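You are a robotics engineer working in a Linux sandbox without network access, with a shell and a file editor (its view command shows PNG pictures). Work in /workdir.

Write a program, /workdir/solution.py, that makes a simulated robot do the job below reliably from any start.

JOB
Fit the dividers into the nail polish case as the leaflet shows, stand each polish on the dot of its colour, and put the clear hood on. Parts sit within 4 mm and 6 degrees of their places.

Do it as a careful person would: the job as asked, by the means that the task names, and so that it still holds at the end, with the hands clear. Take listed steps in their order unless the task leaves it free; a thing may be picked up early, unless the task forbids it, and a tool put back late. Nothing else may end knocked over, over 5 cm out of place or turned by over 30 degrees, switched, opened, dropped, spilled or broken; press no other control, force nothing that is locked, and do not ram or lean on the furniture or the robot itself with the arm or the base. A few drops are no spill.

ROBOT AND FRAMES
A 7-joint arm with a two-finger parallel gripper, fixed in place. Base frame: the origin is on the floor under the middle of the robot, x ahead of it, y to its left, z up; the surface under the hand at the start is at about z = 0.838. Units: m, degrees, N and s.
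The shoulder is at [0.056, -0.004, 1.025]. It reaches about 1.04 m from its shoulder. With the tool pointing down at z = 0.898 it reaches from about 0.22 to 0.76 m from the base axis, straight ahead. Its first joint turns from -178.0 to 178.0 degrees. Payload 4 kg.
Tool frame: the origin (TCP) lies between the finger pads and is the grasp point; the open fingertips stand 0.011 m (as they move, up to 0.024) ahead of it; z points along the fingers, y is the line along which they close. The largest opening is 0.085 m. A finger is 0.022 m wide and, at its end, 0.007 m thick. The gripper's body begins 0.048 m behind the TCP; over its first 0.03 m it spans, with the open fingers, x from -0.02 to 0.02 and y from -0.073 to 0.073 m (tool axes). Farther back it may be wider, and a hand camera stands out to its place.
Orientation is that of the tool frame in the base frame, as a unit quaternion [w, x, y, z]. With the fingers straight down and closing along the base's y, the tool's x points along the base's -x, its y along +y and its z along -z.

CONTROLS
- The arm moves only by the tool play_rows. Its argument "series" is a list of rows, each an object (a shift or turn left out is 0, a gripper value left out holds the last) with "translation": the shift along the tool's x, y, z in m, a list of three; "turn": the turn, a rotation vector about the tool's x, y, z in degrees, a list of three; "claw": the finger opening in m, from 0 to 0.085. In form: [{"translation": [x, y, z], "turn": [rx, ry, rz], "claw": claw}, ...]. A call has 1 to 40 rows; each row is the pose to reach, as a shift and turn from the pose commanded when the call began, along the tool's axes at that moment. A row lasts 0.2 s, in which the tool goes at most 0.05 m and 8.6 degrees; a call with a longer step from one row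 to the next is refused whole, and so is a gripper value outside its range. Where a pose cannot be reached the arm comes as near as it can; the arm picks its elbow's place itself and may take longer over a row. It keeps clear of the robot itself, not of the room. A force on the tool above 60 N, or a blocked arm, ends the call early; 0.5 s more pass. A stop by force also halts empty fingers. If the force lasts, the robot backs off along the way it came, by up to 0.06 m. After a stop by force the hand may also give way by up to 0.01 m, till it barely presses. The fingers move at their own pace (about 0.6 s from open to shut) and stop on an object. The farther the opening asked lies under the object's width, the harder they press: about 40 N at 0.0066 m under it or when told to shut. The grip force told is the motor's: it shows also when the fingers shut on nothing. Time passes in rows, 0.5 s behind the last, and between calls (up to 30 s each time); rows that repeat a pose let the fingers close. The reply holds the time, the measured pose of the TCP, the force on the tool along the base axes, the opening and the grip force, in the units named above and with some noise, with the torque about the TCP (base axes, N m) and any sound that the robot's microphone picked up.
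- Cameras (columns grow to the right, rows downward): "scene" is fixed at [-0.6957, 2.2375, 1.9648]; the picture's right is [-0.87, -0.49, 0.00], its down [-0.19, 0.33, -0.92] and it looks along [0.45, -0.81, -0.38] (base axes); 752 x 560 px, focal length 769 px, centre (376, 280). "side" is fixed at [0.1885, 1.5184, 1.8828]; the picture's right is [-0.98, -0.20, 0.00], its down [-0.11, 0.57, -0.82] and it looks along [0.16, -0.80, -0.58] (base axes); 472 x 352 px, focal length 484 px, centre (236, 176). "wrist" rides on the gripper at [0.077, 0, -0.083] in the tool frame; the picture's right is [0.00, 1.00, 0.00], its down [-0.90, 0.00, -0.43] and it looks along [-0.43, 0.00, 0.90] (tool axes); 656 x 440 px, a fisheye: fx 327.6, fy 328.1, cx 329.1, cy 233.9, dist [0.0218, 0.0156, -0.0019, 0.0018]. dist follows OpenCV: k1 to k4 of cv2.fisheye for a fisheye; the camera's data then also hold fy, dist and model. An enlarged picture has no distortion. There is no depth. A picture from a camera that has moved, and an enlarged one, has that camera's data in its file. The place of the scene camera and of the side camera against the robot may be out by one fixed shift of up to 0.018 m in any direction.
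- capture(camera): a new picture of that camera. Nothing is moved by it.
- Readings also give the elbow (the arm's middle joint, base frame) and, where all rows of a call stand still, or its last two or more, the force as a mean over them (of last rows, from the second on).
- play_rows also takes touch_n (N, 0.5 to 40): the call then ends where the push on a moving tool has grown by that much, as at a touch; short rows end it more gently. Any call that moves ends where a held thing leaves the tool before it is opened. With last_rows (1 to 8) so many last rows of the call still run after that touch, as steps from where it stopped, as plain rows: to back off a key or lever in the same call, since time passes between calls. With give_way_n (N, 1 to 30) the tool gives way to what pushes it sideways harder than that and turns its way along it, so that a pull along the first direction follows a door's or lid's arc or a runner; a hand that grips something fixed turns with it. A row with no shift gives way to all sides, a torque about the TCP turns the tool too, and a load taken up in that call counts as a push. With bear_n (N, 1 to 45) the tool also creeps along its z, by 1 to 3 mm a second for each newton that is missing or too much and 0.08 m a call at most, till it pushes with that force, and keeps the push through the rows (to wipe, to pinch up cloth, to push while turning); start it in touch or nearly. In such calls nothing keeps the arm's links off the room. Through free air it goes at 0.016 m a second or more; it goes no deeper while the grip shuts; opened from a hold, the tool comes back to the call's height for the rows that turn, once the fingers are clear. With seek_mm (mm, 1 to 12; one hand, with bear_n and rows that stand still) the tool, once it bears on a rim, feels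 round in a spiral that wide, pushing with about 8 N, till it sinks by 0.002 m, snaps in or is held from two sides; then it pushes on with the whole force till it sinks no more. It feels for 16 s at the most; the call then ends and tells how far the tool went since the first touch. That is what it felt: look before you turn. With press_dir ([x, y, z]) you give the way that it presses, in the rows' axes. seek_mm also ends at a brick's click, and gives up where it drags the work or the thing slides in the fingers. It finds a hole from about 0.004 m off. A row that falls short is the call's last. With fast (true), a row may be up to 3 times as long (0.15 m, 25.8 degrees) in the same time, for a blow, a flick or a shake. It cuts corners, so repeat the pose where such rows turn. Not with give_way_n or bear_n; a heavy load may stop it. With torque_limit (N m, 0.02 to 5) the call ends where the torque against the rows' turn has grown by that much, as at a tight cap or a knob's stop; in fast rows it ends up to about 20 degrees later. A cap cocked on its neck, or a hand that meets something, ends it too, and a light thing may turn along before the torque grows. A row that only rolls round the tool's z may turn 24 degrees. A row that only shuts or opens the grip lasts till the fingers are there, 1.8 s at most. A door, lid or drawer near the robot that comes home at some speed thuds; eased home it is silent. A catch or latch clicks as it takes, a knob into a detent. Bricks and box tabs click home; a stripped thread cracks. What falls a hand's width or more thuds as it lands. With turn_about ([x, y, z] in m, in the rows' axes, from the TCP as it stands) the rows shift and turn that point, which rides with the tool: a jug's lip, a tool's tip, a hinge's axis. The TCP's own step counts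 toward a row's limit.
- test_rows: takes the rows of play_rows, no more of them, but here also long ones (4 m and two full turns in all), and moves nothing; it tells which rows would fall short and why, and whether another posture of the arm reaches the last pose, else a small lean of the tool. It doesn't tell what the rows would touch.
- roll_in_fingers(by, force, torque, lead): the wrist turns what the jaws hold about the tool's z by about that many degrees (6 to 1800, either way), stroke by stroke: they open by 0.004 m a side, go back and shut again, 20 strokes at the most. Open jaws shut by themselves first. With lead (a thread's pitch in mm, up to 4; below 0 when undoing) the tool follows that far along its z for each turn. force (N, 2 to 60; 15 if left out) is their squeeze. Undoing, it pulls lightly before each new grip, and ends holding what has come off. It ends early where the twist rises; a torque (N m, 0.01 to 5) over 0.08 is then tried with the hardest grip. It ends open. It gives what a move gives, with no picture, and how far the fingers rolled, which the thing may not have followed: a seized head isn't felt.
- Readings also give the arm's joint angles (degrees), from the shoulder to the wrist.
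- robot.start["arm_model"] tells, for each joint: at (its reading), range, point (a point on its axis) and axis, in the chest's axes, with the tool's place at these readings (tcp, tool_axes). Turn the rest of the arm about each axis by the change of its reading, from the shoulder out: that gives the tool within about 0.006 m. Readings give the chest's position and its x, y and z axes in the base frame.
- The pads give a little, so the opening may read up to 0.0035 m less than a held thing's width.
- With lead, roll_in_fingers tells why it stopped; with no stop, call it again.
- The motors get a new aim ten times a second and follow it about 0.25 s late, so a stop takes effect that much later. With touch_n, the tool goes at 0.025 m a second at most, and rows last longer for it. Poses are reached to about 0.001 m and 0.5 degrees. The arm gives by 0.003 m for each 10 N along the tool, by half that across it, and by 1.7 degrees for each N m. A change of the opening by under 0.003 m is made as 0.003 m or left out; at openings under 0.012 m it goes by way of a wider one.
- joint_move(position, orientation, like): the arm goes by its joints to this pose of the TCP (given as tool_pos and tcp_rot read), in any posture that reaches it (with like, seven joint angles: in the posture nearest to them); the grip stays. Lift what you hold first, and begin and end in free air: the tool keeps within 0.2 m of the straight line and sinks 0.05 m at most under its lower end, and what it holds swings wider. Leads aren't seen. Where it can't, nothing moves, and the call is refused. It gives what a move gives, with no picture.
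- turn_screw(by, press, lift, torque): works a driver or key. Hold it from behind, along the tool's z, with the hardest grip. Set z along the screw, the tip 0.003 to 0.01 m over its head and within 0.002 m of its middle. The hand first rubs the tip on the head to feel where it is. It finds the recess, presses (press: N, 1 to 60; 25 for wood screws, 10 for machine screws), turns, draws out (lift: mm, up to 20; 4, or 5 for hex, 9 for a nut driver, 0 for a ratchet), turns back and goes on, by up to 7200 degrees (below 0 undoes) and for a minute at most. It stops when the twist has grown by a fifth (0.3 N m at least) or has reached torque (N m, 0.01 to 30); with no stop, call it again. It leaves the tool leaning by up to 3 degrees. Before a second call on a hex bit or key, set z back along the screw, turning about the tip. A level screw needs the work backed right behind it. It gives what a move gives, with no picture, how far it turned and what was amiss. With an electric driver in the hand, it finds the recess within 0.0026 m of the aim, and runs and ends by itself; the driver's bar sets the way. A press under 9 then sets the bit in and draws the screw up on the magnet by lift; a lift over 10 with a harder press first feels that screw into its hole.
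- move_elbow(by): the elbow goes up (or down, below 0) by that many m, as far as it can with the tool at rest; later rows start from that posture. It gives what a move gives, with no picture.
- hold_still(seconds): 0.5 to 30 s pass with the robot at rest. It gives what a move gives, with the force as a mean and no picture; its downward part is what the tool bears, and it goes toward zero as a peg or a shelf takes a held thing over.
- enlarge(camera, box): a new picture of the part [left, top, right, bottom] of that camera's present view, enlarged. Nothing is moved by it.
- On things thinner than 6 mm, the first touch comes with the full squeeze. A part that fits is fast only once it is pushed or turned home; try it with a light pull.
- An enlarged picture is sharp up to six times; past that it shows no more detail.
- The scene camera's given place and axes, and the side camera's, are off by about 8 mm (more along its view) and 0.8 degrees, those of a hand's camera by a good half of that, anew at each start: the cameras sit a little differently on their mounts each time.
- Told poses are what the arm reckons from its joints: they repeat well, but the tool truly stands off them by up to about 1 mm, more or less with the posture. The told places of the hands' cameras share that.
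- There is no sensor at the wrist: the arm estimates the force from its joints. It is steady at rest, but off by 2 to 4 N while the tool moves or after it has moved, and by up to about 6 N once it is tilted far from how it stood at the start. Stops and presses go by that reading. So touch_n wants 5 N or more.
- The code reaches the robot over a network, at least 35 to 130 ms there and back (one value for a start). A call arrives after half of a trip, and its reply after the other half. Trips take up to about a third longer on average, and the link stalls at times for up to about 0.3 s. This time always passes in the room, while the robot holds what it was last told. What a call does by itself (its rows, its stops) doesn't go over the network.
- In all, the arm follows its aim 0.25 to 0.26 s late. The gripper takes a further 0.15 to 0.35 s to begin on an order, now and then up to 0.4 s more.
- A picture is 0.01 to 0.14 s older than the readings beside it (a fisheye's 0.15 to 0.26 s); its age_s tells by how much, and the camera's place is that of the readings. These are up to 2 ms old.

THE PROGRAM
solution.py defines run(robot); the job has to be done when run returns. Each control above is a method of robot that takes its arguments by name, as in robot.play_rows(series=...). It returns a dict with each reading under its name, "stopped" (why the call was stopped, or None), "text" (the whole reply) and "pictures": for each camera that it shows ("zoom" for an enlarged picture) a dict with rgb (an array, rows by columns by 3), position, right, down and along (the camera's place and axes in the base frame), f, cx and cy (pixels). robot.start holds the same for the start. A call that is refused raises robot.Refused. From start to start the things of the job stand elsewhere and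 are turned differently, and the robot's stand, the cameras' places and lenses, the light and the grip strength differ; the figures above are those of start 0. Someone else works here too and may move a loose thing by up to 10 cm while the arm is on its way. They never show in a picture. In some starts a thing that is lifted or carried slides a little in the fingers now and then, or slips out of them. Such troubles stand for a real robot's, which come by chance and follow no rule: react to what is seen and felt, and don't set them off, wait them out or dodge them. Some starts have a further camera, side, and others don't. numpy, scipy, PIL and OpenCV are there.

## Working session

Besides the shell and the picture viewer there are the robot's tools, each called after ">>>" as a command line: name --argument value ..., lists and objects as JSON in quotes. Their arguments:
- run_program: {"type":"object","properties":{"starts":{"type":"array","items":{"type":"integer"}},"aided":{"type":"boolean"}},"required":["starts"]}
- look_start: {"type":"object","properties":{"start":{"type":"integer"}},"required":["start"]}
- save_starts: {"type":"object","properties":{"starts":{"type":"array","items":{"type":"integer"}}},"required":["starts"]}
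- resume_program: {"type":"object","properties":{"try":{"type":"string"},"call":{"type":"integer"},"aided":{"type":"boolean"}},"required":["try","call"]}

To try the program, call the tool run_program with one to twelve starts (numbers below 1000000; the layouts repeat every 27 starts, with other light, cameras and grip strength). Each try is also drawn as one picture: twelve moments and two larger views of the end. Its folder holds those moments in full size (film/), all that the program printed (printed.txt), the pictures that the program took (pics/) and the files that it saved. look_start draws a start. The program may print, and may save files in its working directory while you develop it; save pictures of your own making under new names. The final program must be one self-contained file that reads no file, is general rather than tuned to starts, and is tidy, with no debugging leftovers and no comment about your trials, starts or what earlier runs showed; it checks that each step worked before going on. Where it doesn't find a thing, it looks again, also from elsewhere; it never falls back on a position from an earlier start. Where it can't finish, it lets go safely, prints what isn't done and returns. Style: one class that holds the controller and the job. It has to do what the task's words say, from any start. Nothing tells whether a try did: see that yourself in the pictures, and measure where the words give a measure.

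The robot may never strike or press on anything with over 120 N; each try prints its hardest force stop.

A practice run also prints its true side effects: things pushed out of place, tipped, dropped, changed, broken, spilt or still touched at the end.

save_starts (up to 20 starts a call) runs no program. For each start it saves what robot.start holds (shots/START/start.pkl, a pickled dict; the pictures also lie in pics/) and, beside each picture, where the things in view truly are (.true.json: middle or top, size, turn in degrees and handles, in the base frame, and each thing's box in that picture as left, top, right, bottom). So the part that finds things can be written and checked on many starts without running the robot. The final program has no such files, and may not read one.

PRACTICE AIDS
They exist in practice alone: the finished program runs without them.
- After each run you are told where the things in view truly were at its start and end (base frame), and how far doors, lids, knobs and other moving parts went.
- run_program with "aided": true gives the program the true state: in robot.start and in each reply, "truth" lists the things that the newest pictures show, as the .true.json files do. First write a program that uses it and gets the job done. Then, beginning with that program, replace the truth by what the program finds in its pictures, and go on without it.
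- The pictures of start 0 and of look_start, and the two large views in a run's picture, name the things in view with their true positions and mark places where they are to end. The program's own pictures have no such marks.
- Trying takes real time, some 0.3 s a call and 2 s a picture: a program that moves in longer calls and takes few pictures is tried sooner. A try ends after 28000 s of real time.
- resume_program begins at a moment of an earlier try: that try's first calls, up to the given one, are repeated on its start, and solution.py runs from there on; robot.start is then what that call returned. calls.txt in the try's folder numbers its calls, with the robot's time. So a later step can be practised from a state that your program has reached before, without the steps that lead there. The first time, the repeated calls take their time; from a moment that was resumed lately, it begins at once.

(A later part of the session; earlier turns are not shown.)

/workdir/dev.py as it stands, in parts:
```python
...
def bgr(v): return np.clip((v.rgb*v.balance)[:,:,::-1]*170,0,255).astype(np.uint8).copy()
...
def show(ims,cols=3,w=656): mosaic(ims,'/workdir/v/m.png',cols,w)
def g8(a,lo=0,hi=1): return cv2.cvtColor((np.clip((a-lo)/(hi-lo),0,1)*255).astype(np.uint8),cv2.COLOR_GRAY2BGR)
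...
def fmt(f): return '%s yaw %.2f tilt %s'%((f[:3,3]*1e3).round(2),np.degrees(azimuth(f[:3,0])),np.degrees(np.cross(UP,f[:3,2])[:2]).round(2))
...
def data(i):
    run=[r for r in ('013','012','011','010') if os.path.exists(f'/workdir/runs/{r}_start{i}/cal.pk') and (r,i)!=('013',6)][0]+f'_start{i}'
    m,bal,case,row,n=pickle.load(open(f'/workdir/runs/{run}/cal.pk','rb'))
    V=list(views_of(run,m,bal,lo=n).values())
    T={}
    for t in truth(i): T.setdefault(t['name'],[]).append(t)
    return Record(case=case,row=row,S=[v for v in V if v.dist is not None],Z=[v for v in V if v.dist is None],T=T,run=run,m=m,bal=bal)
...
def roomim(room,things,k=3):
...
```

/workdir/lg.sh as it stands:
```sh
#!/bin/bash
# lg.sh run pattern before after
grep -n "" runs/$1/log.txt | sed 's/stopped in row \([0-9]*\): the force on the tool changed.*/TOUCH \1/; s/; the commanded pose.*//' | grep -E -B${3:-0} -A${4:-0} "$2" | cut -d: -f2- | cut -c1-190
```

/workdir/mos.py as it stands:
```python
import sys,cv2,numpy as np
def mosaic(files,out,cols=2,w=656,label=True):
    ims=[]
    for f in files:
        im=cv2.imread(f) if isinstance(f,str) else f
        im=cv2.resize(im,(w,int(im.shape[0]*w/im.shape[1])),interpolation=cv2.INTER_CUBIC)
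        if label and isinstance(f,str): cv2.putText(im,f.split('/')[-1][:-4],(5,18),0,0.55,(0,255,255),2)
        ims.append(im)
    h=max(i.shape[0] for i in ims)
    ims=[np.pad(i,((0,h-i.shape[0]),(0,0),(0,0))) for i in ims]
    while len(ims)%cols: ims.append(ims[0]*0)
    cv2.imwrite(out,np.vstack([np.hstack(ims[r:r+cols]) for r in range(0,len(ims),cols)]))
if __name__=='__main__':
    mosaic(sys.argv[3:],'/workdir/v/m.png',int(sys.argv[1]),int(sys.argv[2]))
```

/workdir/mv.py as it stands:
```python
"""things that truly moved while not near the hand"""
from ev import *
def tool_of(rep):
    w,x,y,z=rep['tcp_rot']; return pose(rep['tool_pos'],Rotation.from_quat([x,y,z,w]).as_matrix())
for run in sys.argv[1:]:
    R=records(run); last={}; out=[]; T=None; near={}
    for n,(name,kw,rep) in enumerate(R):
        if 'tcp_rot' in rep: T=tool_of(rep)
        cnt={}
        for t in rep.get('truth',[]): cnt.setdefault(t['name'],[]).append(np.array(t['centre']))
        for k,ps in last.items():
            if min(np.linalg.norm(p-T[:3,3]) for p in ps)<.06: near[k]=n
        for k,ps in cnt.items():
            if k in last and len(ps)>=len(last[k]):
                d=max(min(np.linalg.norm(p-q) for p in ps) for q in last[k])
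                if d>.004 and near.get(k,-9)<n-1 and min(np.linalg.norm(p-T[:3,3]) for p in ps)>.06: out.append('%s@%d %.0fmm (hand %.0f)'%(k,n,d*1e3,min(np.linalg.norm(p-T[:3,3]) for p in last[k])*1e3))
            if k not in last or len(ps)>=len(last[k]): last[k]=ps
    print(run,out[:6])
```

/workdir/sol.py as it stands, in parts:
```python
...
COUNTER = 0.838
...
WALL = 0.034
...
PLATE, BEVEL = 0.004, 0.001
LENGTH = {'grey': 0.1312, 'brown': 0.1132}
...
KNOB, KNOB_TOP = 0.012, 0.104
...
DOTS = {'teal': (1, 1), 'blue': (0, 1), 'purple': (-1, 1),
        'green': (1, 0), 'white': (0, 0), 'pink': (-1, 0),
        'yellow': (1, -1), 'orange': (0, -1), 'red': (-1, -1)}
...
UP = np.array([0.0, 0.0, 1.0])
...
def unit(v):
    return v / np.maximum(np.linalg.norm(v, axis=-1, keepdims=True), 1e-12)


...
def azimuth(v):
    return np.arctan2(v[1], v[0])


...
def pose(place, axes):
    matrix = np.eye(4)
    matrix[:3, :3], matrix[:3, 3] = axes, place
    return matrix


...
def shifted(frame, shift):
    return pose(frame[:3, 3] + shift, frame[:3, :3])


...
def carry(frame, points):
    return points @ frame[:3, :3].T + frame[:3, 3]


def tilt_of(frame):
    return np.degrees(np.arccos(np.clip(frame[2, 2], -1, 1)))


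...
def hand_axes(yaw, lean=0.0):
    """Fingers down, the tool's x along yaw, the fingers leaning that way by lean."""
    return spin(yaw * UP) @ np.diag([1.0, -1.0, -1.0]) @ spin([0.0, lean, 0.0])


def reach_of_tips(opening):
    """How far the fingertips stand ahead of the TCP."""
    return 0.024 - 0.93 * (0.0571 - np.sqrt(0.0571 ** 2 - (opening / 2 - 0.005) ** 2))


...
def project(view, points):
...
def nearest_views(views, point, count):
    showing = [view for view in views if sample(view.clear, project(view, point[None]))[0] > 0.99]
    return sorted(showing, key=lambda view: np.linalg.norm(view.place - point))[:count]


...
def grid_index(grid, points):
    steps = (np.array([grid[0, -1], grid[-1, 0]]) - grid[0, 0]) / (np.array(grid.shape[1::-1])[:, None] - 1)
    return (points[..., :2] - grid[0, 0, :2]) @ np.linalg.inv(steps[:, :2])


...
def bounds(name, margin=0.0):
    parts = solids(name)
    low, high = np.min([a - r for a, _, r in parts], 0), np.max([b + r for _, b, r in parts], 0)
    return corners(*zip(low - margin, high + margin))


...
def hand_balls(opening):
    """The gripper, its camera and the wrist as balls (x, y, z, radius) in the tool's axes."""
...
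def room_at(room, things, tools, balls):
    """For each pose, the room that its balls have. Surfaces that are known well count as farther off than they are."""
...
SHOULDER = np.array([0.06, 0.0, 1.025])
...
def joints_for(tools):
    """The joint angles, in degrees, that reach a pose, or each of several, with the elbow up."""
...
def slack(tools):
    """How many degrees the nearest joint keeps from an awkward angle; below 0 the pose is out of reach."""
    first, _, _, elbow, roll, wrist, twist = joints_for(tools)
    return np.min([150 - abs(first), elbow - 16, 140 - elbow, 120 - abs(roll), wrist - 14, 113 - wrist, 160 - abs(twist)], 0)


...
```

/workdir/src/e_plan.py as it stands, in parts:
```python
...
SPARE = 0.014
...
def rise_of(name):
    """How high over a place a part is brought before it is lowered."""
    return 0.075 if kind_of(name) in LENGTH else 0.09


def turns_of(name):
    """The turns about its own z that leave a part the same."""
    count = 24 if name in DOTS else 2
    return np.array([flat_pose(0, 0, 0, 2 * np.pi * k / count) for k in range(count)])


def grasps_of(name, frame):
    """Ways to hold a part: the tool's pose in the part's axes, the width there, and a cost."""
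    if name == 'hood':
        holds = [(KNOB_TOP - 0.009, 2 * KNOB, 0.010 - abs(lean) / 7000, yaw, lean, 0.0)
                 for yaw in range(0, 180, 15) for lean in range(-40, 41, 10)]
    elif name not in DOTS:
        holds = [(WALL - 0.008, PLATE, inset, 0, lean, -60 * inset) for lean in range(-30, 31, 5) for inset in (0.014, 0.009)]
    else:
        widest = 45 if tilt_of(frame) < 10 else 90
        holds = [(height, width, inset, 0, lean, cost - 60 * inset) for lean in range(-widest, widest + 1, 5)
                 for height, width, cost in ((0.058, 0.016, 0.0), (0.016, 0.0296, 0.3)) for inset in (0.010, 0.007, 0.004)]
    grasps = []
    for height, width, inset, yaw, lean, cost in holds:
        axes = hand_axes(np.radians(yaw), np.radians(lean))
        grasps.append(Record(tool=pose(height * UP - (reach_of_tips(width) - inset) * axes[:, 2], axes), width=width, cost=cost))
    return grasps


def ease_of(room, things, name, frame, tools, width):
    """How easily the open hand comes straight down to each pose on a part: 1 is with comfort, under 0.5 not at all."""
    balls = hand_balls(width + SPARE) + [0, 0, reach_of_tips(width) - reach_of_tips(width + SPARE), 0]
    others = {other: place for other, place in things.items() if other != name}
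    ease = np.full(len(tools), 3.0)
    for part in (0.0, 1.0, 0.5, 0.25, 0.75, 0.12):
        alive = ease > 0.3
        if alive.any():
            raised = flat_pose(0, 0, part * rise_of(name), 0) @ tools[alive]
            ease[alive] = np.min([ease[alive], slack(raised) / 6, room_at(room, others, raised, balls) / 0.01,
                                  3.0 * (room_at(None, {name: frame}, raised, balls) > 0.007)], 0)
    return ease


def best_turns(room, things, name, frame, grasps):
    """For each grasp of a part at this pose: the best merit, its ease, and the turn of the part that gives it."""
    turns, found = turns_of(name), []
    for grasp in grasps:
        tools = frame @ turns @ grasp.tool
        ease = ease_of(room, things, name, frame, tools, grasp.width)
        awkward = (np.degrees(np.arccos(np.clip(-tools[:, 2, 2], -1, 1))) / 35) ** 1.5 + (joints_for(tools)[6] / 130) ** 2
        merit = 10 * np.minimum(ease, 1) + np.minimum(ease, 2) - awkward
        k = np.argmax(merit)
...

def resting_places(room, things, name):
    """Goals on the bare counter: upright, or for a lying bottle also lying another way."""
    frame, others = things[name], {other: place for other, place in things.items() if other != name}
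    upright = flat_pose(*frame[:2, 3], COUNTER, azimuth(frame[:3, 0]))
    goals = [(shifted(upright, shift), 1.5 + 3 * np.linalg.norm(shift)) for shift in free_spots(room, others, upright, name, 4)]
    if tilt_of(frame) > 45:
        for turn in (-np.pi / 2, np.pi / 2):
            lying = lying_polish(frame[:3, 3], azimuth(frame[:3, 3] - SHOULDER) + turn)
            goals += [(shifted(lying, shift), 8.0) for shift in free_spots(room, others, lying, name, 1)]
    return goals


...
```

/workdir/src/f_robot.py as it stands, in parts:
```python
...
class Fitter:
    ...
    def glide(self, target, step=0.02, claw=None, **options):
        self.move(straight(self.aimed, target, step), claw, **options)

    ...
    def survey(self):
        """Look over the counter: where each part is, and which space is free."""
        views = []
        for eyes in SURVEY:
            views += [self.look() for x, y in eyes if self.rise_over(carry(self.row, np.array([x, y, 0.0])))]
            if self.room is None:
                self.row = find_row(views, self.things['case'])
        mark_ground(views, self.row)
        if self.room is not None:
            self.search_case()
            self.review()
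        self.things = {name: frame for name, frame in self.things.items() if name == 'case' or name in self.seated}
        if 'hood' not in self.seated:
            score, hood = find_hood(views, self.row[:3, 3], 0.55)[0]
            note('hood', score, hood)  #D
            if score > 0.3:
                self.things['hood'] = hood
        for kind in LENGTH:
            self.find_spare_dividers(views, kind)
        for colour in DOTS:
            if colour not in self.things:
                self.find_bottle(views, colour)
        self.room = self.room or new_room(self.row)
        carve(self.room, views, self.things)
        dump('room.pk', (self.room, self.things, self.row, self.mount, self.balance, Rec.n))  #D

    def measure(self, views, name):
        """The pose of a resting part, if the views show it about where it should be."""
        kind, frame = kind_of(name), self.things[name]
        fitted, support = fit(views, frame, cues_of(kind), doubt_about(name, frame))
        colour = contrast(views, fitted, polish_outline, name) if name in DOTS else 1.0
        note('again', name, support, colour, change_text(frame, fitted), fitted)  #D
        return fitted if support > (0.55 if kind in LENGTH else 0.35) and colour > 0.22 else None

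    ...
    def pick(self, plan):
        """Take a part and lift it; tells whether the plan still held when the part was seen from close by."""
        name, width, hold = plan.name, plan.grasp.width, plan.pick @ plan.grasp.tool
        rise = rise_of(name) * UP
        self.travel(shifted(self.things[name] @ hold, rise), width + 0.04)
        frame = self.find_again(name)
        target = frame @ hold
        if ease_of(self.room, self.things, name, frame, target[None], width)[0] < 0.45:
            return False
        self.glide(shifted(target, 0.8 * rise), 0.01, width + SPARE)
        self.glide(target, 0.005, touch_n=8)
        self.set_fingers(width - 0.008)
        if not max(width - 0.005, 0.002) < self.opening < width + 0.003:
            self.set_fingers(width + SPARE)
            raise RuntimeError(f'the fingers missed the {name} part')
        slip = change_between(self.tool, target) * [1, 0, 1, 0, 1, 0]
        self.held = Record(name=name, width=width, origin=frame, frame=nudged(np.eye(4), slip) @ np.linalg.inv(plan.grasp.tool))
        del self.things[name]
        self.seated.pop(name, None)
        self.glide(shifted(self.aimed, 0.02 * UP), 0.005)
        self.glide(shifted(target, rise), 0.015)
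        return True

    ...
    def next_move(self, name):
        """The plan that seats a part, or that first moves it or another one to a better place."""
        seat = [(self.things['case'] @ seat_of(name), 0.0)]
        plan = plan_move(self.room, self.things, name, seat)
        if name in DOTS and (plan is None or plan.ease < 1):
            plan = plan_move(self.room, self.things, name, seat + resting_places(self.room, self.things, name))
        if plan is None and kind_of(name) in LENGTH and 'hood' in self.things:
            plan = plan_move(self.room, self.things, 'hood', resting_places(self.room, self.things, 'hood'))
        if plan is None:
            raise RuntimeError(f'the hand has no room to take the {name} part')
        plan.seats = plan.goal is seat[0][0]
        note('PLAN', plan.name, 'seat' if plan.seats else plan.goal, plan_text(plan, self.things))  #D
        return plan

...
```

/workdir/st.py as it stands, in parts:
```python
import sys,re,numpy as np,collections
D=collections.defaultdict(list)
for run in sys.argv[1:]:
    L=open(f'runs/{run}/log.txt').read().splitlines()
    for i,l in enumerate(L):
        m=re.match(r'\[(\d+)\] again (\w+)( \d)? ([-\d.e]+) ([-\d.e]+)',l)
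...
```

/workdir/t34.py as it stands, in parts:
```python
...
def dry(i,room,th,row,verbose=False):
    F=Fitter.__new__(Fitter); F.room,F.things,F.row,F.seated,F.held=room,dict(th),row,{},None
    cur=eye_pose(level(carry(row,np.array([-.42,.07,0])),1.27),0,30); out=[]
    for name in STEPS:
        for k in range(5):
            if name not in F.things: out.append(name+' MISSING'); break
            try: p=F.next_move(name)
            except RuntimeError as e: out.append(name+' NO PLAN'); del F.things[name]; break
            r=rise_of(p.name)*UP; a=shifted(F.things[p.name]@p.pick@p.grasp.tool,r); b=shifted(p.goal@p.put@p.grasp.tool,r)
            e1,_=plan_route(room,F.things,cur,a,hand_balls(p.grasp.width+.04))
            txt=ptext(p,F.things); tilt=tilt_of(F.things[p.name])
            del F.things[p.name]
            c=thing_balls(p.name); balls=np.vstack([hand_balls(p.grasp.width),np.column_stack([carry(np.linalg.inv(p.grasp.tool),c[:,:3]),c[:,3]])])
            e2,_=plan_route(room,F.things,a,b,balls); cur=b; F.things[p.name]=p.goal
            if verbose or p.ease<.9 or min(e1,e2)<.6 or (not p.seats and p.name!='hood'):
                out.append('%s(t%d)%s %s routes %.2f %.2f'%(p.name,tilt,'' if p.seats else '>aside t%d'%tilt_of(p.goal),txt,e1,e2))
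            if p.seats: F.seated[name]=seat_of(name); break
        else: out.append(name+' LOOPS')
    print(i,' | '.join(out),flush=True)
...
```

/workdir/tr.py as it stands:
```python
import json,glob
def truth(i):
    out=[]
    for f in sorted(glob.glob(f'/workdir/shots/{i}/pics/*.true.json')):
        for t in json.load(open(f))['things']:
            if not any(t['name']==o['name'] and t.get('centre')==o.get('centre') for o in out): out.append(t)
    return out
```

```bash
cd /workdir && python3 - <<'E'
p='src/e_plan.py'; s=open(p).read()
s=s.replace("widest = 45 if tilt_of(frame) < 10 else 90","widest = 45 if tilt_of(frame) < 10 else 130")
open(p,'w').write(s)
p='src/f_robot.py'; s=open(p).read()
s=s.replace("""        return fitted if support > (0.55 if kind in LENGTH else 0.35) and colour > 0.22 else None""",
"""        pale = name == 'white' and name in self.seated
        return fitted if support > (0.55 if kind in LENGTH else 0.32) and colour > (0.05 if pale else 0.22) else None""")
s=s.replace("""            if score > 0.3:
                self.things['hood'] = hood""","""            if score > 0.26:
                self.things['hood'] = hood""")
open(p,'w').write(s)
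E
cat > t35.py <<'E'
from dev import *
i=int(sys.argv[1]); name=sys.argv[2]
d=data(i); room,th,row=pickle.load(open(f'v/room{i}.pk','rb'))
p=th[name][:3,3]+.03*th[name][:3,2]
print(fmt(th[name]),carry(np.linalg.inv(row),p),'r',np.linalg.norm((p-SHOULDER)[:2]))
for k,v in d.T.items():
    for t in v:
        if np.linalg.norm(np.array(t['centre'][:2])-p[:2])<.2: print(k,(carry(np.linalg.inv(row),np.array(t['centre']))*1e3).round(),t['size'],round(t['yaw']-np.degrees(azimuth(row[:3,0]))),t['foot_top_z'])
ims=[]
for v in nearest_views(d.S,p,5):
    c=project(v,p[None])[0].astype(int); im=cv2.copyMakeBorder(bgr(v),150,150,150,150,0)
    ims.append(cv2.resize(im[c[1]:c[1]+300,c[0]:c[0]+300],None,fx=2,fy=2,interpolation=cv2.INTER_CUBIC))
r=roomim(room,th,10); c=grid_index(room.grid,p[None])[0]*10; r=cv2.copyMakeBorder(r,300,300,300,300,0); y=int(r.shape[0]-600-c[1]); ims.append(np.ascontiguousarray(r[y:y+600,int(c[0]):int(c[0])+600]))
show(ims,3,600)
E
python3 t35.py 24 blue
```

```text
[197.87 786.64 851.92] yaw 43.11 tilt [-41.83 -39.16] [-0.45177179  0.08494573  0.0138388 ] r 0.8170162986647013
blue nail polish [-456.   84.   15.] [0.03, 0.03, 0.072] 92 [0.831, 0.874]
purple nail polish [-388.  -67.   44.] [0.03, 0.03, 0.072] -92 [0.846, 0.918]
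green nail polish [-367.   -3.   44.] [0.03, 0.03, 0.072] 182 [0.846, 0.918]
```

View /workdir/v/m.png

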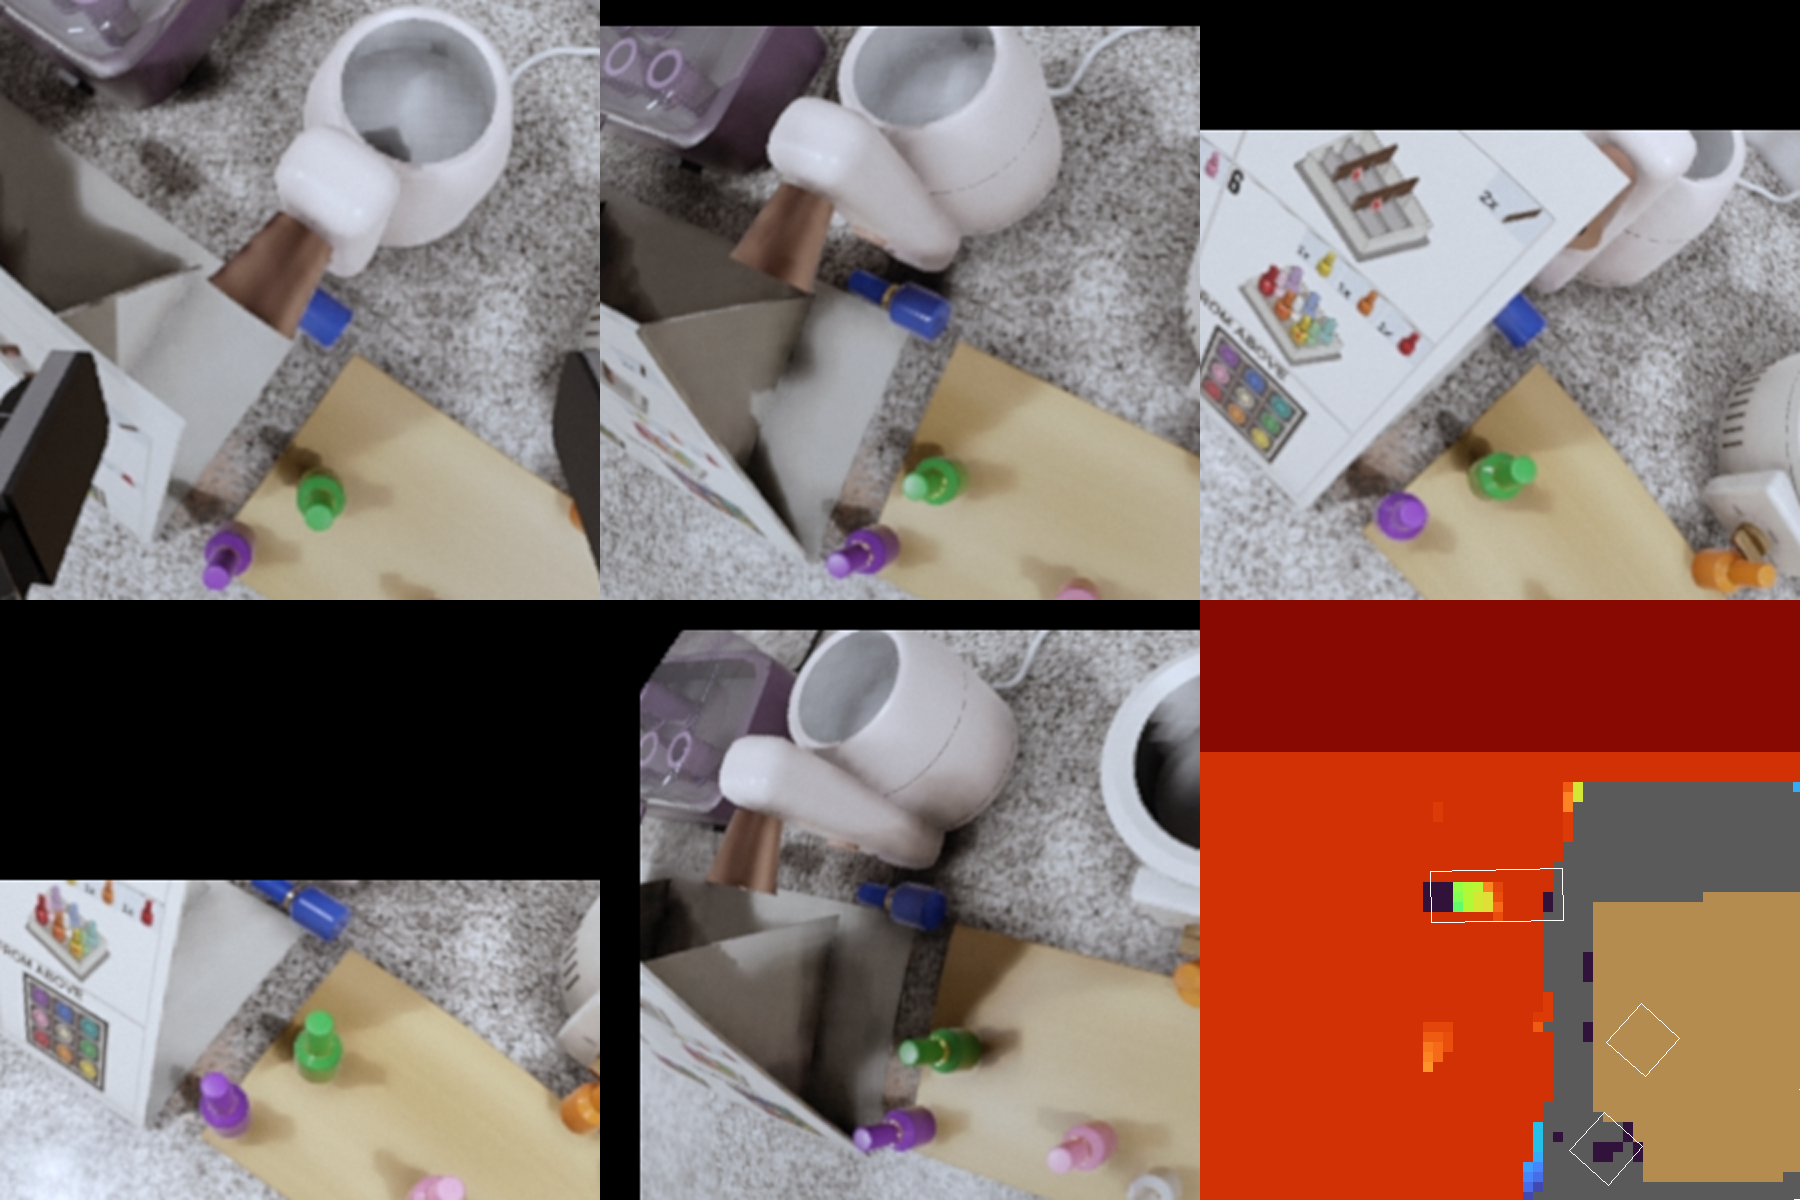

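```bash
cd /workdir; python3 - <<'E'
import re,glob,numpy as np
a=[]
for f in sorted(glob.glob('runs/017*/log.txt')):
    L=open(f).read().splitlines(); name=''
    for i,l in enumerate(L):
        m=re.search(r'in hand (\w+)',l)
        if m: name=m.group(1)
        m=re.search(r'lowered ([-\d.e]+) (.*)',l)
        if m:
            F=re.search(r'F \[(.*?)\]',L[i-1]).group(1); a.append((name,float(m.group(1))*1e3,m.group(2)[:20],F))
for k in ('grey','brown','hood'):
    print(k,[(round(h,1),s[0]) for n,h,s,F in a if n==k])
print([(round(h,1),s[0],float(F.split(',')[2])) for n,h,s,F in a if n not in ('grey','brown','hood')])
E
grep -h "play" runs/017*/log.txt | sed 's/.* q \[\(.*\)\].*/\1/' | awk '{q=$3<0?-$3:$3; h[int(q/15)*15]++} END{for(k in h) print k,h[k]}' | sort -n
```

```text
grey [(0.7, 's'), (-0.6, 's'), (-0.7, 'N'), (-1.1, 'N'), (-0.4, 's'), (-0.6, 's'), (-0.2, 's'), (-0.3, 's'), (1.0, 's'), (-0.0, 's'), (0.0, 's'), (-0.3, 's'), (0.5, 's'), (0.4, 's'), (1.1, 's'), (-0.6, 's')]
brown [(-0.7, 's'), (0.7, 'N'), (-1.1, 's'), (-1.3, 's'), (1.3, 's'), (-0.6, 's'), (-0.7, 's'), (-0.3, 's'), (-0.5, 's'), (-0.7, 's'), (0.5, 's'), (0.2, 's'), (-0.8, 's'), (-0.7, 's'), (-5.0, 'N')]
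hood [(1.2, 's'), (1.3, 's'), (0.8, 's'), (1.0, 's'), (-0.1, 's'), (0.7, 's'), (2.1, 's'), (1.4, 's'), (1.1, 's'), (1.1, 's'), (0.9, 's'), (0.2, 's'), (1.1, 's')]
[(1.0, 's', 2.0), (-0.3, 's', 2.7), (-0.2, 'N', 6.8), (-0.1, 'N', 6.0), (-0.2, 's', 0.5), (-1.3, 'N', 7.3), (-0.8, 'N', 7.3), (0.4, 's', 0.1), (-0.1, 's', 1.3), (-1.3, 'N', 5.1), (0.3, 's', 1.1), (-0.4, 's', 1.2), (-0.5, 's', 0.7), (-0.4, 'N', 6.9), (-0.3, 'N', 7.9), (0.2, 's', 4.2), (-0.4, 's', 0.9), (-0.0, 's', -0.1), (0.1, 'N', 5.3), (0.4, 's', 0.9), (-0.9, 's', -0.7), (-5.1, 'N', 0.4), (-0.1, 's', 0.3), (0.1, 's', 0.3), (-0.4, 's', 0.5), (-0.3, 's', -0.4), (-0.1, 's', -0.7), (0.3, 's', 0.4), (-0.3, 's', 1.4), (0.4, 's', 1.8), (0.1, 's', -0.2), (0.6, 's', 1.0), (0.2, 's', 0.4), (1.0, 's', 1.3), (0.3, 's', -0.3), (0.3, 's', 0.0), (1.1, 's', 2.9), (0.1, 's', 2.0), (-0.2, 's', 1.9), (-0.4, 'N', 7.9), (0.6, 's', 2.6), (0.0, 's', 2.9), (-0.1, 'N', 8.4), (-1.0, 's', 2.6), (-0.1, 's', 0.8), (0.8, 's', 0.2), (0.6, 's', 0.3), (-3.3, 'N', 3.6), (-1.0, 's', 0.4), (-2.8, 'N', 3.9), (-0.7, 's', 0.4), (0.0, 's', 0.9), (-0.5, 's', 0.7), (-0.0, 's', -1.1), (0.2, 's', 1.1), (-0.9, 'N', 4.1), (-0.8, 's', -0.2), (-0.7, 's', 0.4), (-0.2, 's', 0.3), (-0.3, 's', 1.8), (-0.4, 's', 1.3), (0.7, 's', 1.8), (-0.9, 's', 0.8)]
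0 979
15 622
30 180
45 46
60 4
105 3
120 1
```

```bash
cd /workdir && for r in runs/017*; do ./lg.sh $(basename $r) 'lowered -0.00(5|49|33|28)' 7 6 | cut -c1-170; done
```

```text
[212] case again 0.8368 d[0.3 0.3 0. ] r[-0.   0.   0.2] [467.8 401.  849.9] yaw -45.1 tilt [-0.  0.]
[213]    play 2 [ 495.5  363.7 1020.4] err [ 0.6 -0.2  0.2] 0.3 F [-0.6, 0.6, -0.4] w 0.0164 20.9 q [ 53  24  21  85 -14  55  17]  
[214] in hand green 0.7498 d[0.2 0.  0.1] r[-0.   0.5 -0. ] [501.5 368.6 940.2] yaw 44.6 tilt [ 0.2 -0.3]
[215] case again 0.8138 d[-0.3 -0.3  0. ] r[-0.  0. -0.] [467.4 401.1 849.9] yaw -45.1 tilt [-0.  0.]
[216]    play 2 [ 495.   363.6 1014.1] err [ 0.3  0.3 -0.2] 0.3 F [-0.8, 0.6, -0.7] w 0.0164 20.6 q [ 52  25  21  85 -15  54  17]  
[217]    play 9 [495.  363.6 970.4] err [ 0.1  0.8 -0.8] 0.2 F [-1.5, 0.4, -0.3] w 0.0164 20.7 q [ 52  27  19  90 -16  47  19]  
[218]    play 23 [495.  363.6 925.4] err [ 0.4  0.2 -0.1] 0.2 F [-0.9, -0.2, 0.4] w 0.0164 20.6 q [ 50  30  17  94 -18  40  21]  
[218] lowered -0.0051 None
[219]    play 3 [495.1 363.7 925.4] err [ 0.3  0.1 -0.1] 0.1 F [-0.8, -0.2, 0.5] w 0.0304 0.1 q [ 50  30  17  94 -18  40  21]  
[220]    play 5 [495.1 363.7 955.4] err [-0.4  0.4  0. ] 0.2 F [-1.8, 0.6, -1.2] w 0.0304 0.1 q [ 51  28  18  91 -16  45  19]  
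[221]    play 4 [ 495.   363.8 1015.4] err [-0.1 -0.6  0.8] 0.1 F [-1.4, 1.6, -0.7] w 0.0304 0.0 q [ 52  25  21  85 -15  55  17]  
[222] case again 0.7964 d[ 0.2 -0.1 -0. ] r[-0.  0.  0.] [467.4 400.8 849.9] yaw -45.1 tilt [-0.  0.]
[223] again green 0.5344 0.6667 d[ 0.7 -0.3 -0. ] r[0. 0. 0.] [500.2 367.6 849.9] yaw -45.1 tilt [-0.  0.]
[223] SEAT green 0.7111
[195]   route 0.98 12
[196]    play 13 [ 380.9  516.  1010.6] err [ 0.5 -0.9 -0.3] 0.2 F [0.1, -0.1, -1.5] w 0.0164 21.0 q [ 37  32 -40  83  38  53 -42]  
[197] in hand purple 0.7765 d[-1.  -0.   3.3] r[-0.  1. -0.] [386.7 520.2 936.3] yaw 45.0 tilt [ 0.5 -0.7]
[198] case again 0.6404 d[-1.2  1.2 -0. ] r[-0.   0.   0.1] [389.1 460.9 850. ] yaw -45.0 tilt [-0.  0.]
[199]    play 2 [ 380.4  517.3 1007.8] err [-0.4 -0.2 -0.7] 0.2 F [0.2, -0.1, -0.5] w 0.0164 21.4 q [ 37  33 -40  82  38  54 -42]  
[200]    play 9 [380.4 517.3 964.1] err [ 0.2  0.1 -0.2] 0.2 F [-0.2, 0.1, -1.0] w 0.0164 21.7 q [ 38  35 -38  87  41  48 -46]  
[201]    play 23 [380.4 517.3 919.1] err [-0.5  0.8  1.6] 0.4 F [0.8, -1.3, 3.6] w 0.0164 21.9 q [ 41  37 -34  91  44  41 -50]  
[201] lowered -0.0033 None
[202]    play 3 [380.3 517.5 919.5] err [-0.5  0.2 -0.9] 0.4 F [0.4, -0.2, 0.2] w 0.0304 0.0 q [ 40  38 -34  90  44  42 -49]  
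[203]    play 5 [380.2 517.6 949.3] err [ 0.4 -0.3 -0.1] 0.3 F [0.2, 0.2, -0.7] w 0.0304 0.0 q [ 39  36 -36  88  41  46 -46]  
[204]    play 5 [ 380.3  517.5 1009.2] err [0.  0.  0.1] 0.2 F [1.2, -0.7, -0.7] w 0.0304 0.1 q [ 37  33 -40  82  37  54 -41]  
[205] case again 0.8844 d[ 0.2 -1.1  0. ] r[-0. -0.  0.] [388.5 460.  850. ] yaw -45.0 tilt [-0.  0.]
[206] again purple 0.5182 0.6018 d[-1.9 -0.1 -0. ] r[-0. -0. -0.] [382.8 522.1 849.9] yaw -45.0 tilt [-0.  0.]
[206] SEAT purple 1.9212
--
[231]   route 0.94 13
[232]    play 14 [ 386.5  457.3 1011.3] err [-0.4  0.  -0.5] 0.4 F [1.1, -1.5, -1.0] w 0.0164 21.2 q [ 29  33 -46  81  32  64 -34]  
[233] in hand white 0.6966 d[-0.3  0.   2.4] r[0.  0.3 0. ] [389.4 460.4 937.2] yaw 45.3 tilt [ 0.3 -0.5]
[234] case again 0.8992 d[-0.1  0.3  0. ] r[-0.  0. -0.] [389.1 460.  850. ] yaw -44.9 tilt [-0.  0.]
[235]    play 2 [ 386.4  457.3 1007.3] err [-0.1  0.1  0.6] 0.3 F [0.6, -0.4, -1.2] w 0.0164 21.8 q [ 29  33 -46  81  32  64 -34]  
[236]    play 9 [386.4 457.3 963.6] err [ 0.2  0.1 -0. ] 0.2 F [-0.5, 0.0, -0.5] w 0.0164 21.0 q [ 30  35 -43  86  34  57 -36]  
[237]    play 23 [386.4 457.3 918.6] err [0.4 0.2 2.2] 0.3 F [-0.1, -0.2, 3.9] w 0.0164 21.8 q [ 31  38 -41  90  37  51 -39]  
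[237] lowered -0.0028 None
[238]    play 3 [386.5 457.4 919.2] err [ 0.3 -0.1  1.6] 0.2 F [0.3, 0.3, 0.5] w 0.0304 0.0 q [ 31  38 -41  90  37  51 -39]  
[239]    play 5 [386.6 457.4 949.6] err [-0.3 -0.1 -1. ] 0.1 F [1.0, -1.1, -1.4] w 0.0304 0.0 q [ 31  36 -42  87  35  55 -37]  
[240]    play 5 [ 386.5  457.3 1009.3] err [ 0.3 -0.1 -0.7] 0.1 F [0.1, -0.6, -0.5] w 0.0304 0.0 q [ 30  32 -44  80  31  63 -33]  
[241] case again 0.9003 d[-0.  -0.2  0. ] r[-0.  0. -0.] [388.9 459.9 850. ] yaw -45.0 tilt [-0.  0.]
[242] again white 0.4803 0.1438 d[-0.5  1.2 -0. ] r[-0. -0. -0.] [389.4 461.1 850. ] yaw -45.0 tilt [-0.  0.]
[242] TROUBLE the white part is not where it should be
[149]   route 0.98 13
[150]    play 14 [523.8  11.2 960.5] err [-0.1 -0.   0.6] 0.4 F [0.1, 0.0, -1.5] w 0.0041 26.5 q [-1 22 -3 95  2 58 -4]  
[151] in hand brown 2 0.71 d[ 0.   0.2 -0.8] r[0.  0.5 0. ] [525.3  11.  926.5] yaw -0.7 tilt [-0.1 -0.2]
[152] case again 0.8616 d[-0.2 -0.2 -0. ] r[-0.   0.  -0.2] [524.8 -11.6 850.1] yaw -91.2 tilt [0. 0.]
[153]    play 2 [523.8  11.6 954.5] err [-0.6 -0.2  0.4] 0.3 F [0.5, -0.1, -0.9] w 0.0041 25.7 q [-1 23 -3 96  2 57 -4]  
[154]    play 6 [523.8  11.6 924.7] err [ 0.2 -0.3 -0.1] 0.4 F [0.7, 0.0, -1.0] w 0.0041 26.1 q [-1 25 -3 98  2 52 -4]  
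[155]    play 23 [523.8  11.6 879.7] err [-0.4 -0.5 -0. ] 0.3 F [0.7, -0.6, -0.9] w 0.0041 26.1 q [ -1  29  -3 102   2  44  -4]  
[155] lowered -0.005 None
[156]    play 3 [523.7  11.4 879.7] err [0.4 0.5 0.4] 0.1 F [0.9, -0.8, -0.8] w 0.018 0.0 q [  0  29  -2 102   2  44  -4]  
[157]    play 5 [523.8  11.6 909.8] err [-0.3  0.2  0.3] 0.1 F [0.7, 0.0, -1.0] w 0.018 0.0 q [  0  26  -3 100   2  49  -4]  
[158]    play 4 [523.7  11.6 954.9] err [0.1 0.1 0.7] 0.2 F [0.0, -0.7, -1.0] w 0.0441 0.0 q [-1 23 -3 96  2 57 -4]  
[159] case again 0.8426 d[ 0.2  0.3 -0. ] r[-0. -0. -0.] [525.  -11.8 850.1] yaw -91.2 tilt [0. 0.]
[160] again brown 2 0.8783 1.0 d[ 0.1 -0.1  0. ] r[ 0.6 -0.   0. ] [525.6  11.  850.1] yaw -1.2 tilt [ 0.6 -0. ]
[160] SEAT brown 2 0.1317
```

```bash
cd /workdir && python3 - <<'E'
p='src/e_plan.py'; s=open(p).read()
old=s[s.index("def grasps_of"):s.index("def resting_places")]
new='''def grasps_of(name, frame):
    """Ways to hold a part: the tool's pose in the part's axes, the width there, and a cost."""
    if name == 'hood':
        holds = [(KNOB_TOP - 0.009, 2 * KNOB, 0.010 - abs(lean) / 7000, yaw, lean, 0.0)
                 for yaw in range(0, 180, 15) for lean in range(-40, 41, 10)]
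    elif name not in DOTS:
        holds = [(WALL - 0.008, PLATE, inset, 0, lean, -60 * inset) for lean in range(-30, 31, 5) for inset in (0.014, 0.009)]
    else:
        widest = 45 if tilt_of(frame) < 10 else 130
        holds = [(height, width, inset, 0, lean, cost - 60 * inset) for lean in range(-widest, widest + 1, 5)
                 for height, width, cost in ((0.058, 0.016, 0.0), (0.016, 0.0296, 0.3)) for inset in (0.010, 0.007, 0.004)]
        if tilt_of(frame) > 45:
            holds += [(0.008, 0.0296, 0.005, 0, side * lean, 0.6) for side in (-1, 1) for lean in range(120, 161, 10)]
    grasps = []
    for height, width, inset, yaw, lean, cost in holds:
        axes = hand_axes(np.radians(yaw), np.radians(lean))
        grasps.append(Record(tool=pose(height * UP - (reach_of_tips(width) - inset) * axes[:, 2], axes), width=width, cost=cost))
    return grasps


def ease_of(room, things, name, frame, tools, rises, width):
    """How easily the open hand comes down its rise to each pose on a part: 1 is with comfort, under 0.5 not at all."""
    balls = hand_balls(width + SPARE) + [0, 0, reach_of_tips(width) - reach_of_tips(width + SPARE), 0]
    others = {other: place for other, place in things.items() if other != name}
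    ease = np.minimum(slack(tools) / 6, 3.0)
    for part in (0.0, 1.0, 0.5, 0.25, 0.75, 0.12):
        alive = ease > 0.3
        if alive.any():
            raised = tools[alive]
            raised[:, :3, 3] += part * rises[alive]
            ease[alive] = np.min([ease[alive], slack(raised) / 6, room_at(room, others, raised, balls) / 0.01,
                                  3.0 * (room_at(None, {name: frame}, raised, balls) > 0.007)], 0)
    return ease


def best_turns(room, things, name, frame, grasps, slanting=False):
    """For each grasp of a part at this pose: the best merit, its ease, and the turn of the part that gives it.
    The hand comes straight down or, slanting, along its fingers."""
    turns, found = turns_of(name), []
    for grasp in grasps:
        tools = frame @ turns @ grasp.tool
        rises = -0.12 * tools[:, :3, 2] if slanting else np.tile(rise_of(name) * UP, (len(tools), 1))
        ease = ease_of(room, things, name, frame, tools, rises, grasp.width)
        awkward = (np.degrees(np.arccos(np.clip(-tools[:, 2, 2], -1, 1))) / 35) ** 1.5 + (joints_for(tools)[6] / 130) ** 2
        merit = 10 * np.minimum(ease, 1) + np.minimum(ease, 2) - awkward - 2 * slanting
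        k = np.argmax(merit)
        found.append(Record(grasp=grasp, merit=merit[k], ease=ease[k], turn=turns[k], rise=rises[k]))
    return [option for option in found if option.ease > 0.5]


def plan_move(room, things, name, goals, slanting=False):
    """The best way to take a part to one of the goals, given as (pose, cost), or None."""
    grasps = grasps_of(name, things[name])
    picks = {id(pick.grasp): pick for pick in best_turns(room, things, name, things[name], grasps, slanting)}
    plans = []
    for goal, cost in goals:
        for put in best_turns(room, things, name, goal, [pick.grasp for pick in picks.values()]):
            pick = picks[id(put.grasp)]
            plans.append(Record(name=name, grasp=put.grasp, pick=pick.turn, rise=pick.rise, put=put.turn, goal=goal,
                                ease=min(pick.ease, put.ease), merit=pick.merit + put.merit - cost - put.grasp.cost))
    return best_of(plans)


def best_of(plans):
    return max(filter(None, plans), key=lambda plan: plan.merit, default=None)


'''
s=s.replace(old,new); open(p,'w').write(s)
p='src/f_robot.py'; s=open(p).read()
s=s.replace("""        name, width, hold = plan.name, plan.grasp.width, plan.pick @ plan.grasp.tool
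        rise = rise_of(name) * UP
""","""        name, width, hold, rise = plan.name, plan.grasp.width, plan.pick @ plan.grasp.tool, plan.rise
""")
s=s.replace("name, frame, target[None], width)[0]","name, frame, target[None], rise[None], width)[0]")
s=s.replace("""        self.glide(shifted(self.aimed, 0.02 * UP), 0.005)
        self.glide(shifted(target, rise), 0.015)""","""        self.glide(shifted(self.aimed, 0.015 * unit(rise) + 0.005 * UP), 0.005)
        self.glide(shifted(target, rise), 0.015)""")
s=s.replace("""            plan = plan_move(self.room, self.things, name, seat + resting_places(self.room, self.things, name))
""","""            goals = seat + resting_places(self.room, self.things, name)
            plan = best_of(plan_move(self.room, self.things, name, goals, slanting) for slanting in (False, True))
""")
open(p,'w').write(s)
E
sed -i 's/a=shifted(F.things\[p.name\]@p.pick@p.grasp.tool,r)/a=shifted(F.things[p.name]@p.pick@p.grasp.tool,p.rise)/; s/return .e%.2f w%d lean/return ("SLANT " if abs(p.rise[:2]).sum()>1e-4 else "")+'"'"'e%.2f w%d lean/' t34.py; grep -n SLANT t34.py
export OMP_NUM_THREADS=1 OPENBLAS_NUM_THREADS=1; (timeout 570 python3 t34.py 24 8 17 > v/o1.txt 2>&1 & timeout 570 python3 t34.py 017_start31 4 19 > v/o2.txt 2>&1; wait); cat v/o1.txt v/o2.txt | cut -c1-700
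```

```text
6:    return ("SLANT " if abs(p.rise[:2]).sum()>1e-4 else "")+'e%.2f w%d lean %d>%d q7 %d>%d'%(p.ease,p.grasp.width*1e3,round(ti(t)),round(ti(g)),joints_for(t)[6],joints_for(g)[6])
24 blue NO PLAN
8 teal(t14) e0.62 w16 lean 28>40 q7 -130>-61 routes 0.98 0.92
17 hood(t0)>aside t0 e1.87 w24 lean 10>10 q7 -27>79 routes 0.85 -0.13 | brown 2(t0) e1.01 w4 lean 5>5 q7 31>-8 routes 0.32 0.76 | green(t90)>aside t90 e1.82 w29 lean 20>20 q7 137>-63 routes 0.93 0.92
017_start31 green(t90)>aside t90 e1.11 w29 lean 40>40 q7 108>42 routes 0.98 0.96
4 green(t90)>aside t90 e1.07 w29 lean 40>40 q7 109>42 routes 0.98 0.90
19 orange(t90)>aside t90 e2.25 w16 lean 0>0 q7 -16>89 routes 1.00 1.00
```

```bash
cd /workdir && cat > t36.py <<'E'
from dev import *
room,th,row=pickle.load(open('v/room24.pk','rb')); name='blue'; f=th[name]; others={k:v for k,v in th.items() if k!=name}
res=[]
for g in grasps_of(name,f):
    tools=f@turns_of(name)@g.tool; balls=hand_balls(g.width+SPARE)+[0,0,reach_of_tips(g.width)-reach_of_tips(g.width+SPARE),0]
    ok=slack(tools)>3
    if not ok.any(): continue
    c=np.min([room_at(room,others,np.array([shifted(t,-p*.12*t[:3,2]) for t in tools[ok]]),balls) for p in (0,.12,.25,.5,1)],0); k=np.argmax(c); t=tools[ok][k]
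    res.append((c[k],g,t,balls))
res.sort(key=lambda r:-r[0])
for c,g,t,balls in res[:8]:
    per=np.array([room_at(room,others,t[None],b[None])[0] for b in balls]); w=np.argsort(per)[:4]
    print(round(c*1e3,1),g.width,g.cost,'lean',round(180-tilt_of(t)),joints_for(t).round(),[( (carry(np.linalg.inv(row)@t,balls[i,:3])*1e3).round(),round(per[i]*1e3,1)) for i in w])
ims=[]
c=grid_index(room.grid,f[:3,3][None])[0].astype(int)
for k in (0,1,2,4,6,9,12,16):
    g=room.gaps[k,c[1]-25:c[1]+25,c[0]-20:c[0]+30]; im=cv2.resize(g8(g,-.005,.03),None,fx=9,fy=9,interpolation=0)
    p=(grid_index(room.grid,carry(f,bounds(name)))-c+[20,25])*9+4; cv2.polylines(im,[cv2.convexHull(p.astype(np.int32))],True,(255,0,0),1)
    im=np.ascontiguousarray(im[::-1]); cv2.putText(im,'%d'%round((room.heights[k]-COUNTER)*1e3),(5,25),0,.8,(0,0,255),2); ims.append(im)
show(ims,4,450)
E
python3 t36.py | cut -c1-330
```

```text
-3.4 0.0296 0.6 lean 40 [ 67.  68.   0.  36. -41.  64. -99.] [(array([-253.,   89.,  226.]), np.float64(2.3)), (array([-221.,   89.,  265.]), np.float64(2.6)), (array([-434.,  111.,   19.]), np.float64(3.3)), (array([-429.,  112.,   25.]), np.float64(4.4))]
-5.4 0.0296 -0.3 lean 40 [  67.   70.    0.   34.  -40.   64. -100.] [(array([-451.,  113.,   13.]), np.float64(-5.0)), (array([-435.,  113.,   27.]), np.float64(-4.5)), (array([-440.,  112.,   21.]), np.float64(-2.2)), (array([-436.,  113.,    1.]), np.float64(-1.2))]
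-5.5 0.0296 0.6 lean 50 [ 64.  68.   0.  44. -55.  61.  95.] [(array([-218.,   89.,  192.]), np.float64(1.3)), (array([-180.,   90.,  225.]), np.float64(2.6)), (array([-433.,  111.,   19.]), np.float64(3.3)), (array([-439.,  113.,   19.]), np.float64(3.4))]
-5.5 0.0296 0.06 lean 40 [  67.   69.    0.   34.  -40.   65. -100.] [(array([-436.,  112.,   25.]), np.float64(-4.9)), (array([-447.,  113.,   18.]), np.float64(-0.5)), (array([-442.,  111.,   19.]), np.float64(0.9)), (array([-431.,  113.,   32.]), np.float64(1.6))]
-5.7 0.0296 -0.12 lean 40 [  67.   69.    0.   34.  -40.   64. -100.] [(array([-438.,  112.,   23.]), np.float64(-5.7)), (array([-449.,  113.,   16.]), np.float64(-3.6)), (array([-433.,  113.,   29.]), np.float64(-1.1)), (array([-448.,   57.,   16.]), np.float64(1.2))]
-6.7 0.0296 0.6 lean 40 [ 67.  68.   0.  36. -41.  64.  81.] [(array([-422.,   94.,  151.]), np.float64(-6.7)), (array([-422.,   78.,  151.]), np.float64(-4.5)), (array([-253.,   89.,  226.]), np.float64(2.3)), (array([-221.,   89.,  265.]), np.float64(2.6))]
-7.4 0.0296 0.06 lean 33 [  74.   59.    0.   52.  -27.   44. -101.] [(array([-430.,   60.,    0.]), np.float64(-7.4)), (array([-434.,  107.,   39.]), np.float64(-3.4)), (array([-438.,  108.,   32.]), np.float64(-3.3)), (array([-448.,  111.,   24.]), np.float64(-1.7))]
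-8.8 0.0296 0.06 lean 29 [  76.   60.    0.   47.  -18.   48. -110.] [(array([-424.,   52.,  141.]), np.float64(-8.8)), (array([-436.,  107.,   39.]), np.float64(-6.3)), (array([-430.,   60.,    1.]), np.float64(-4.3)), (array([-439.,  108.,   32.]), np.float64(-3.1))]
```

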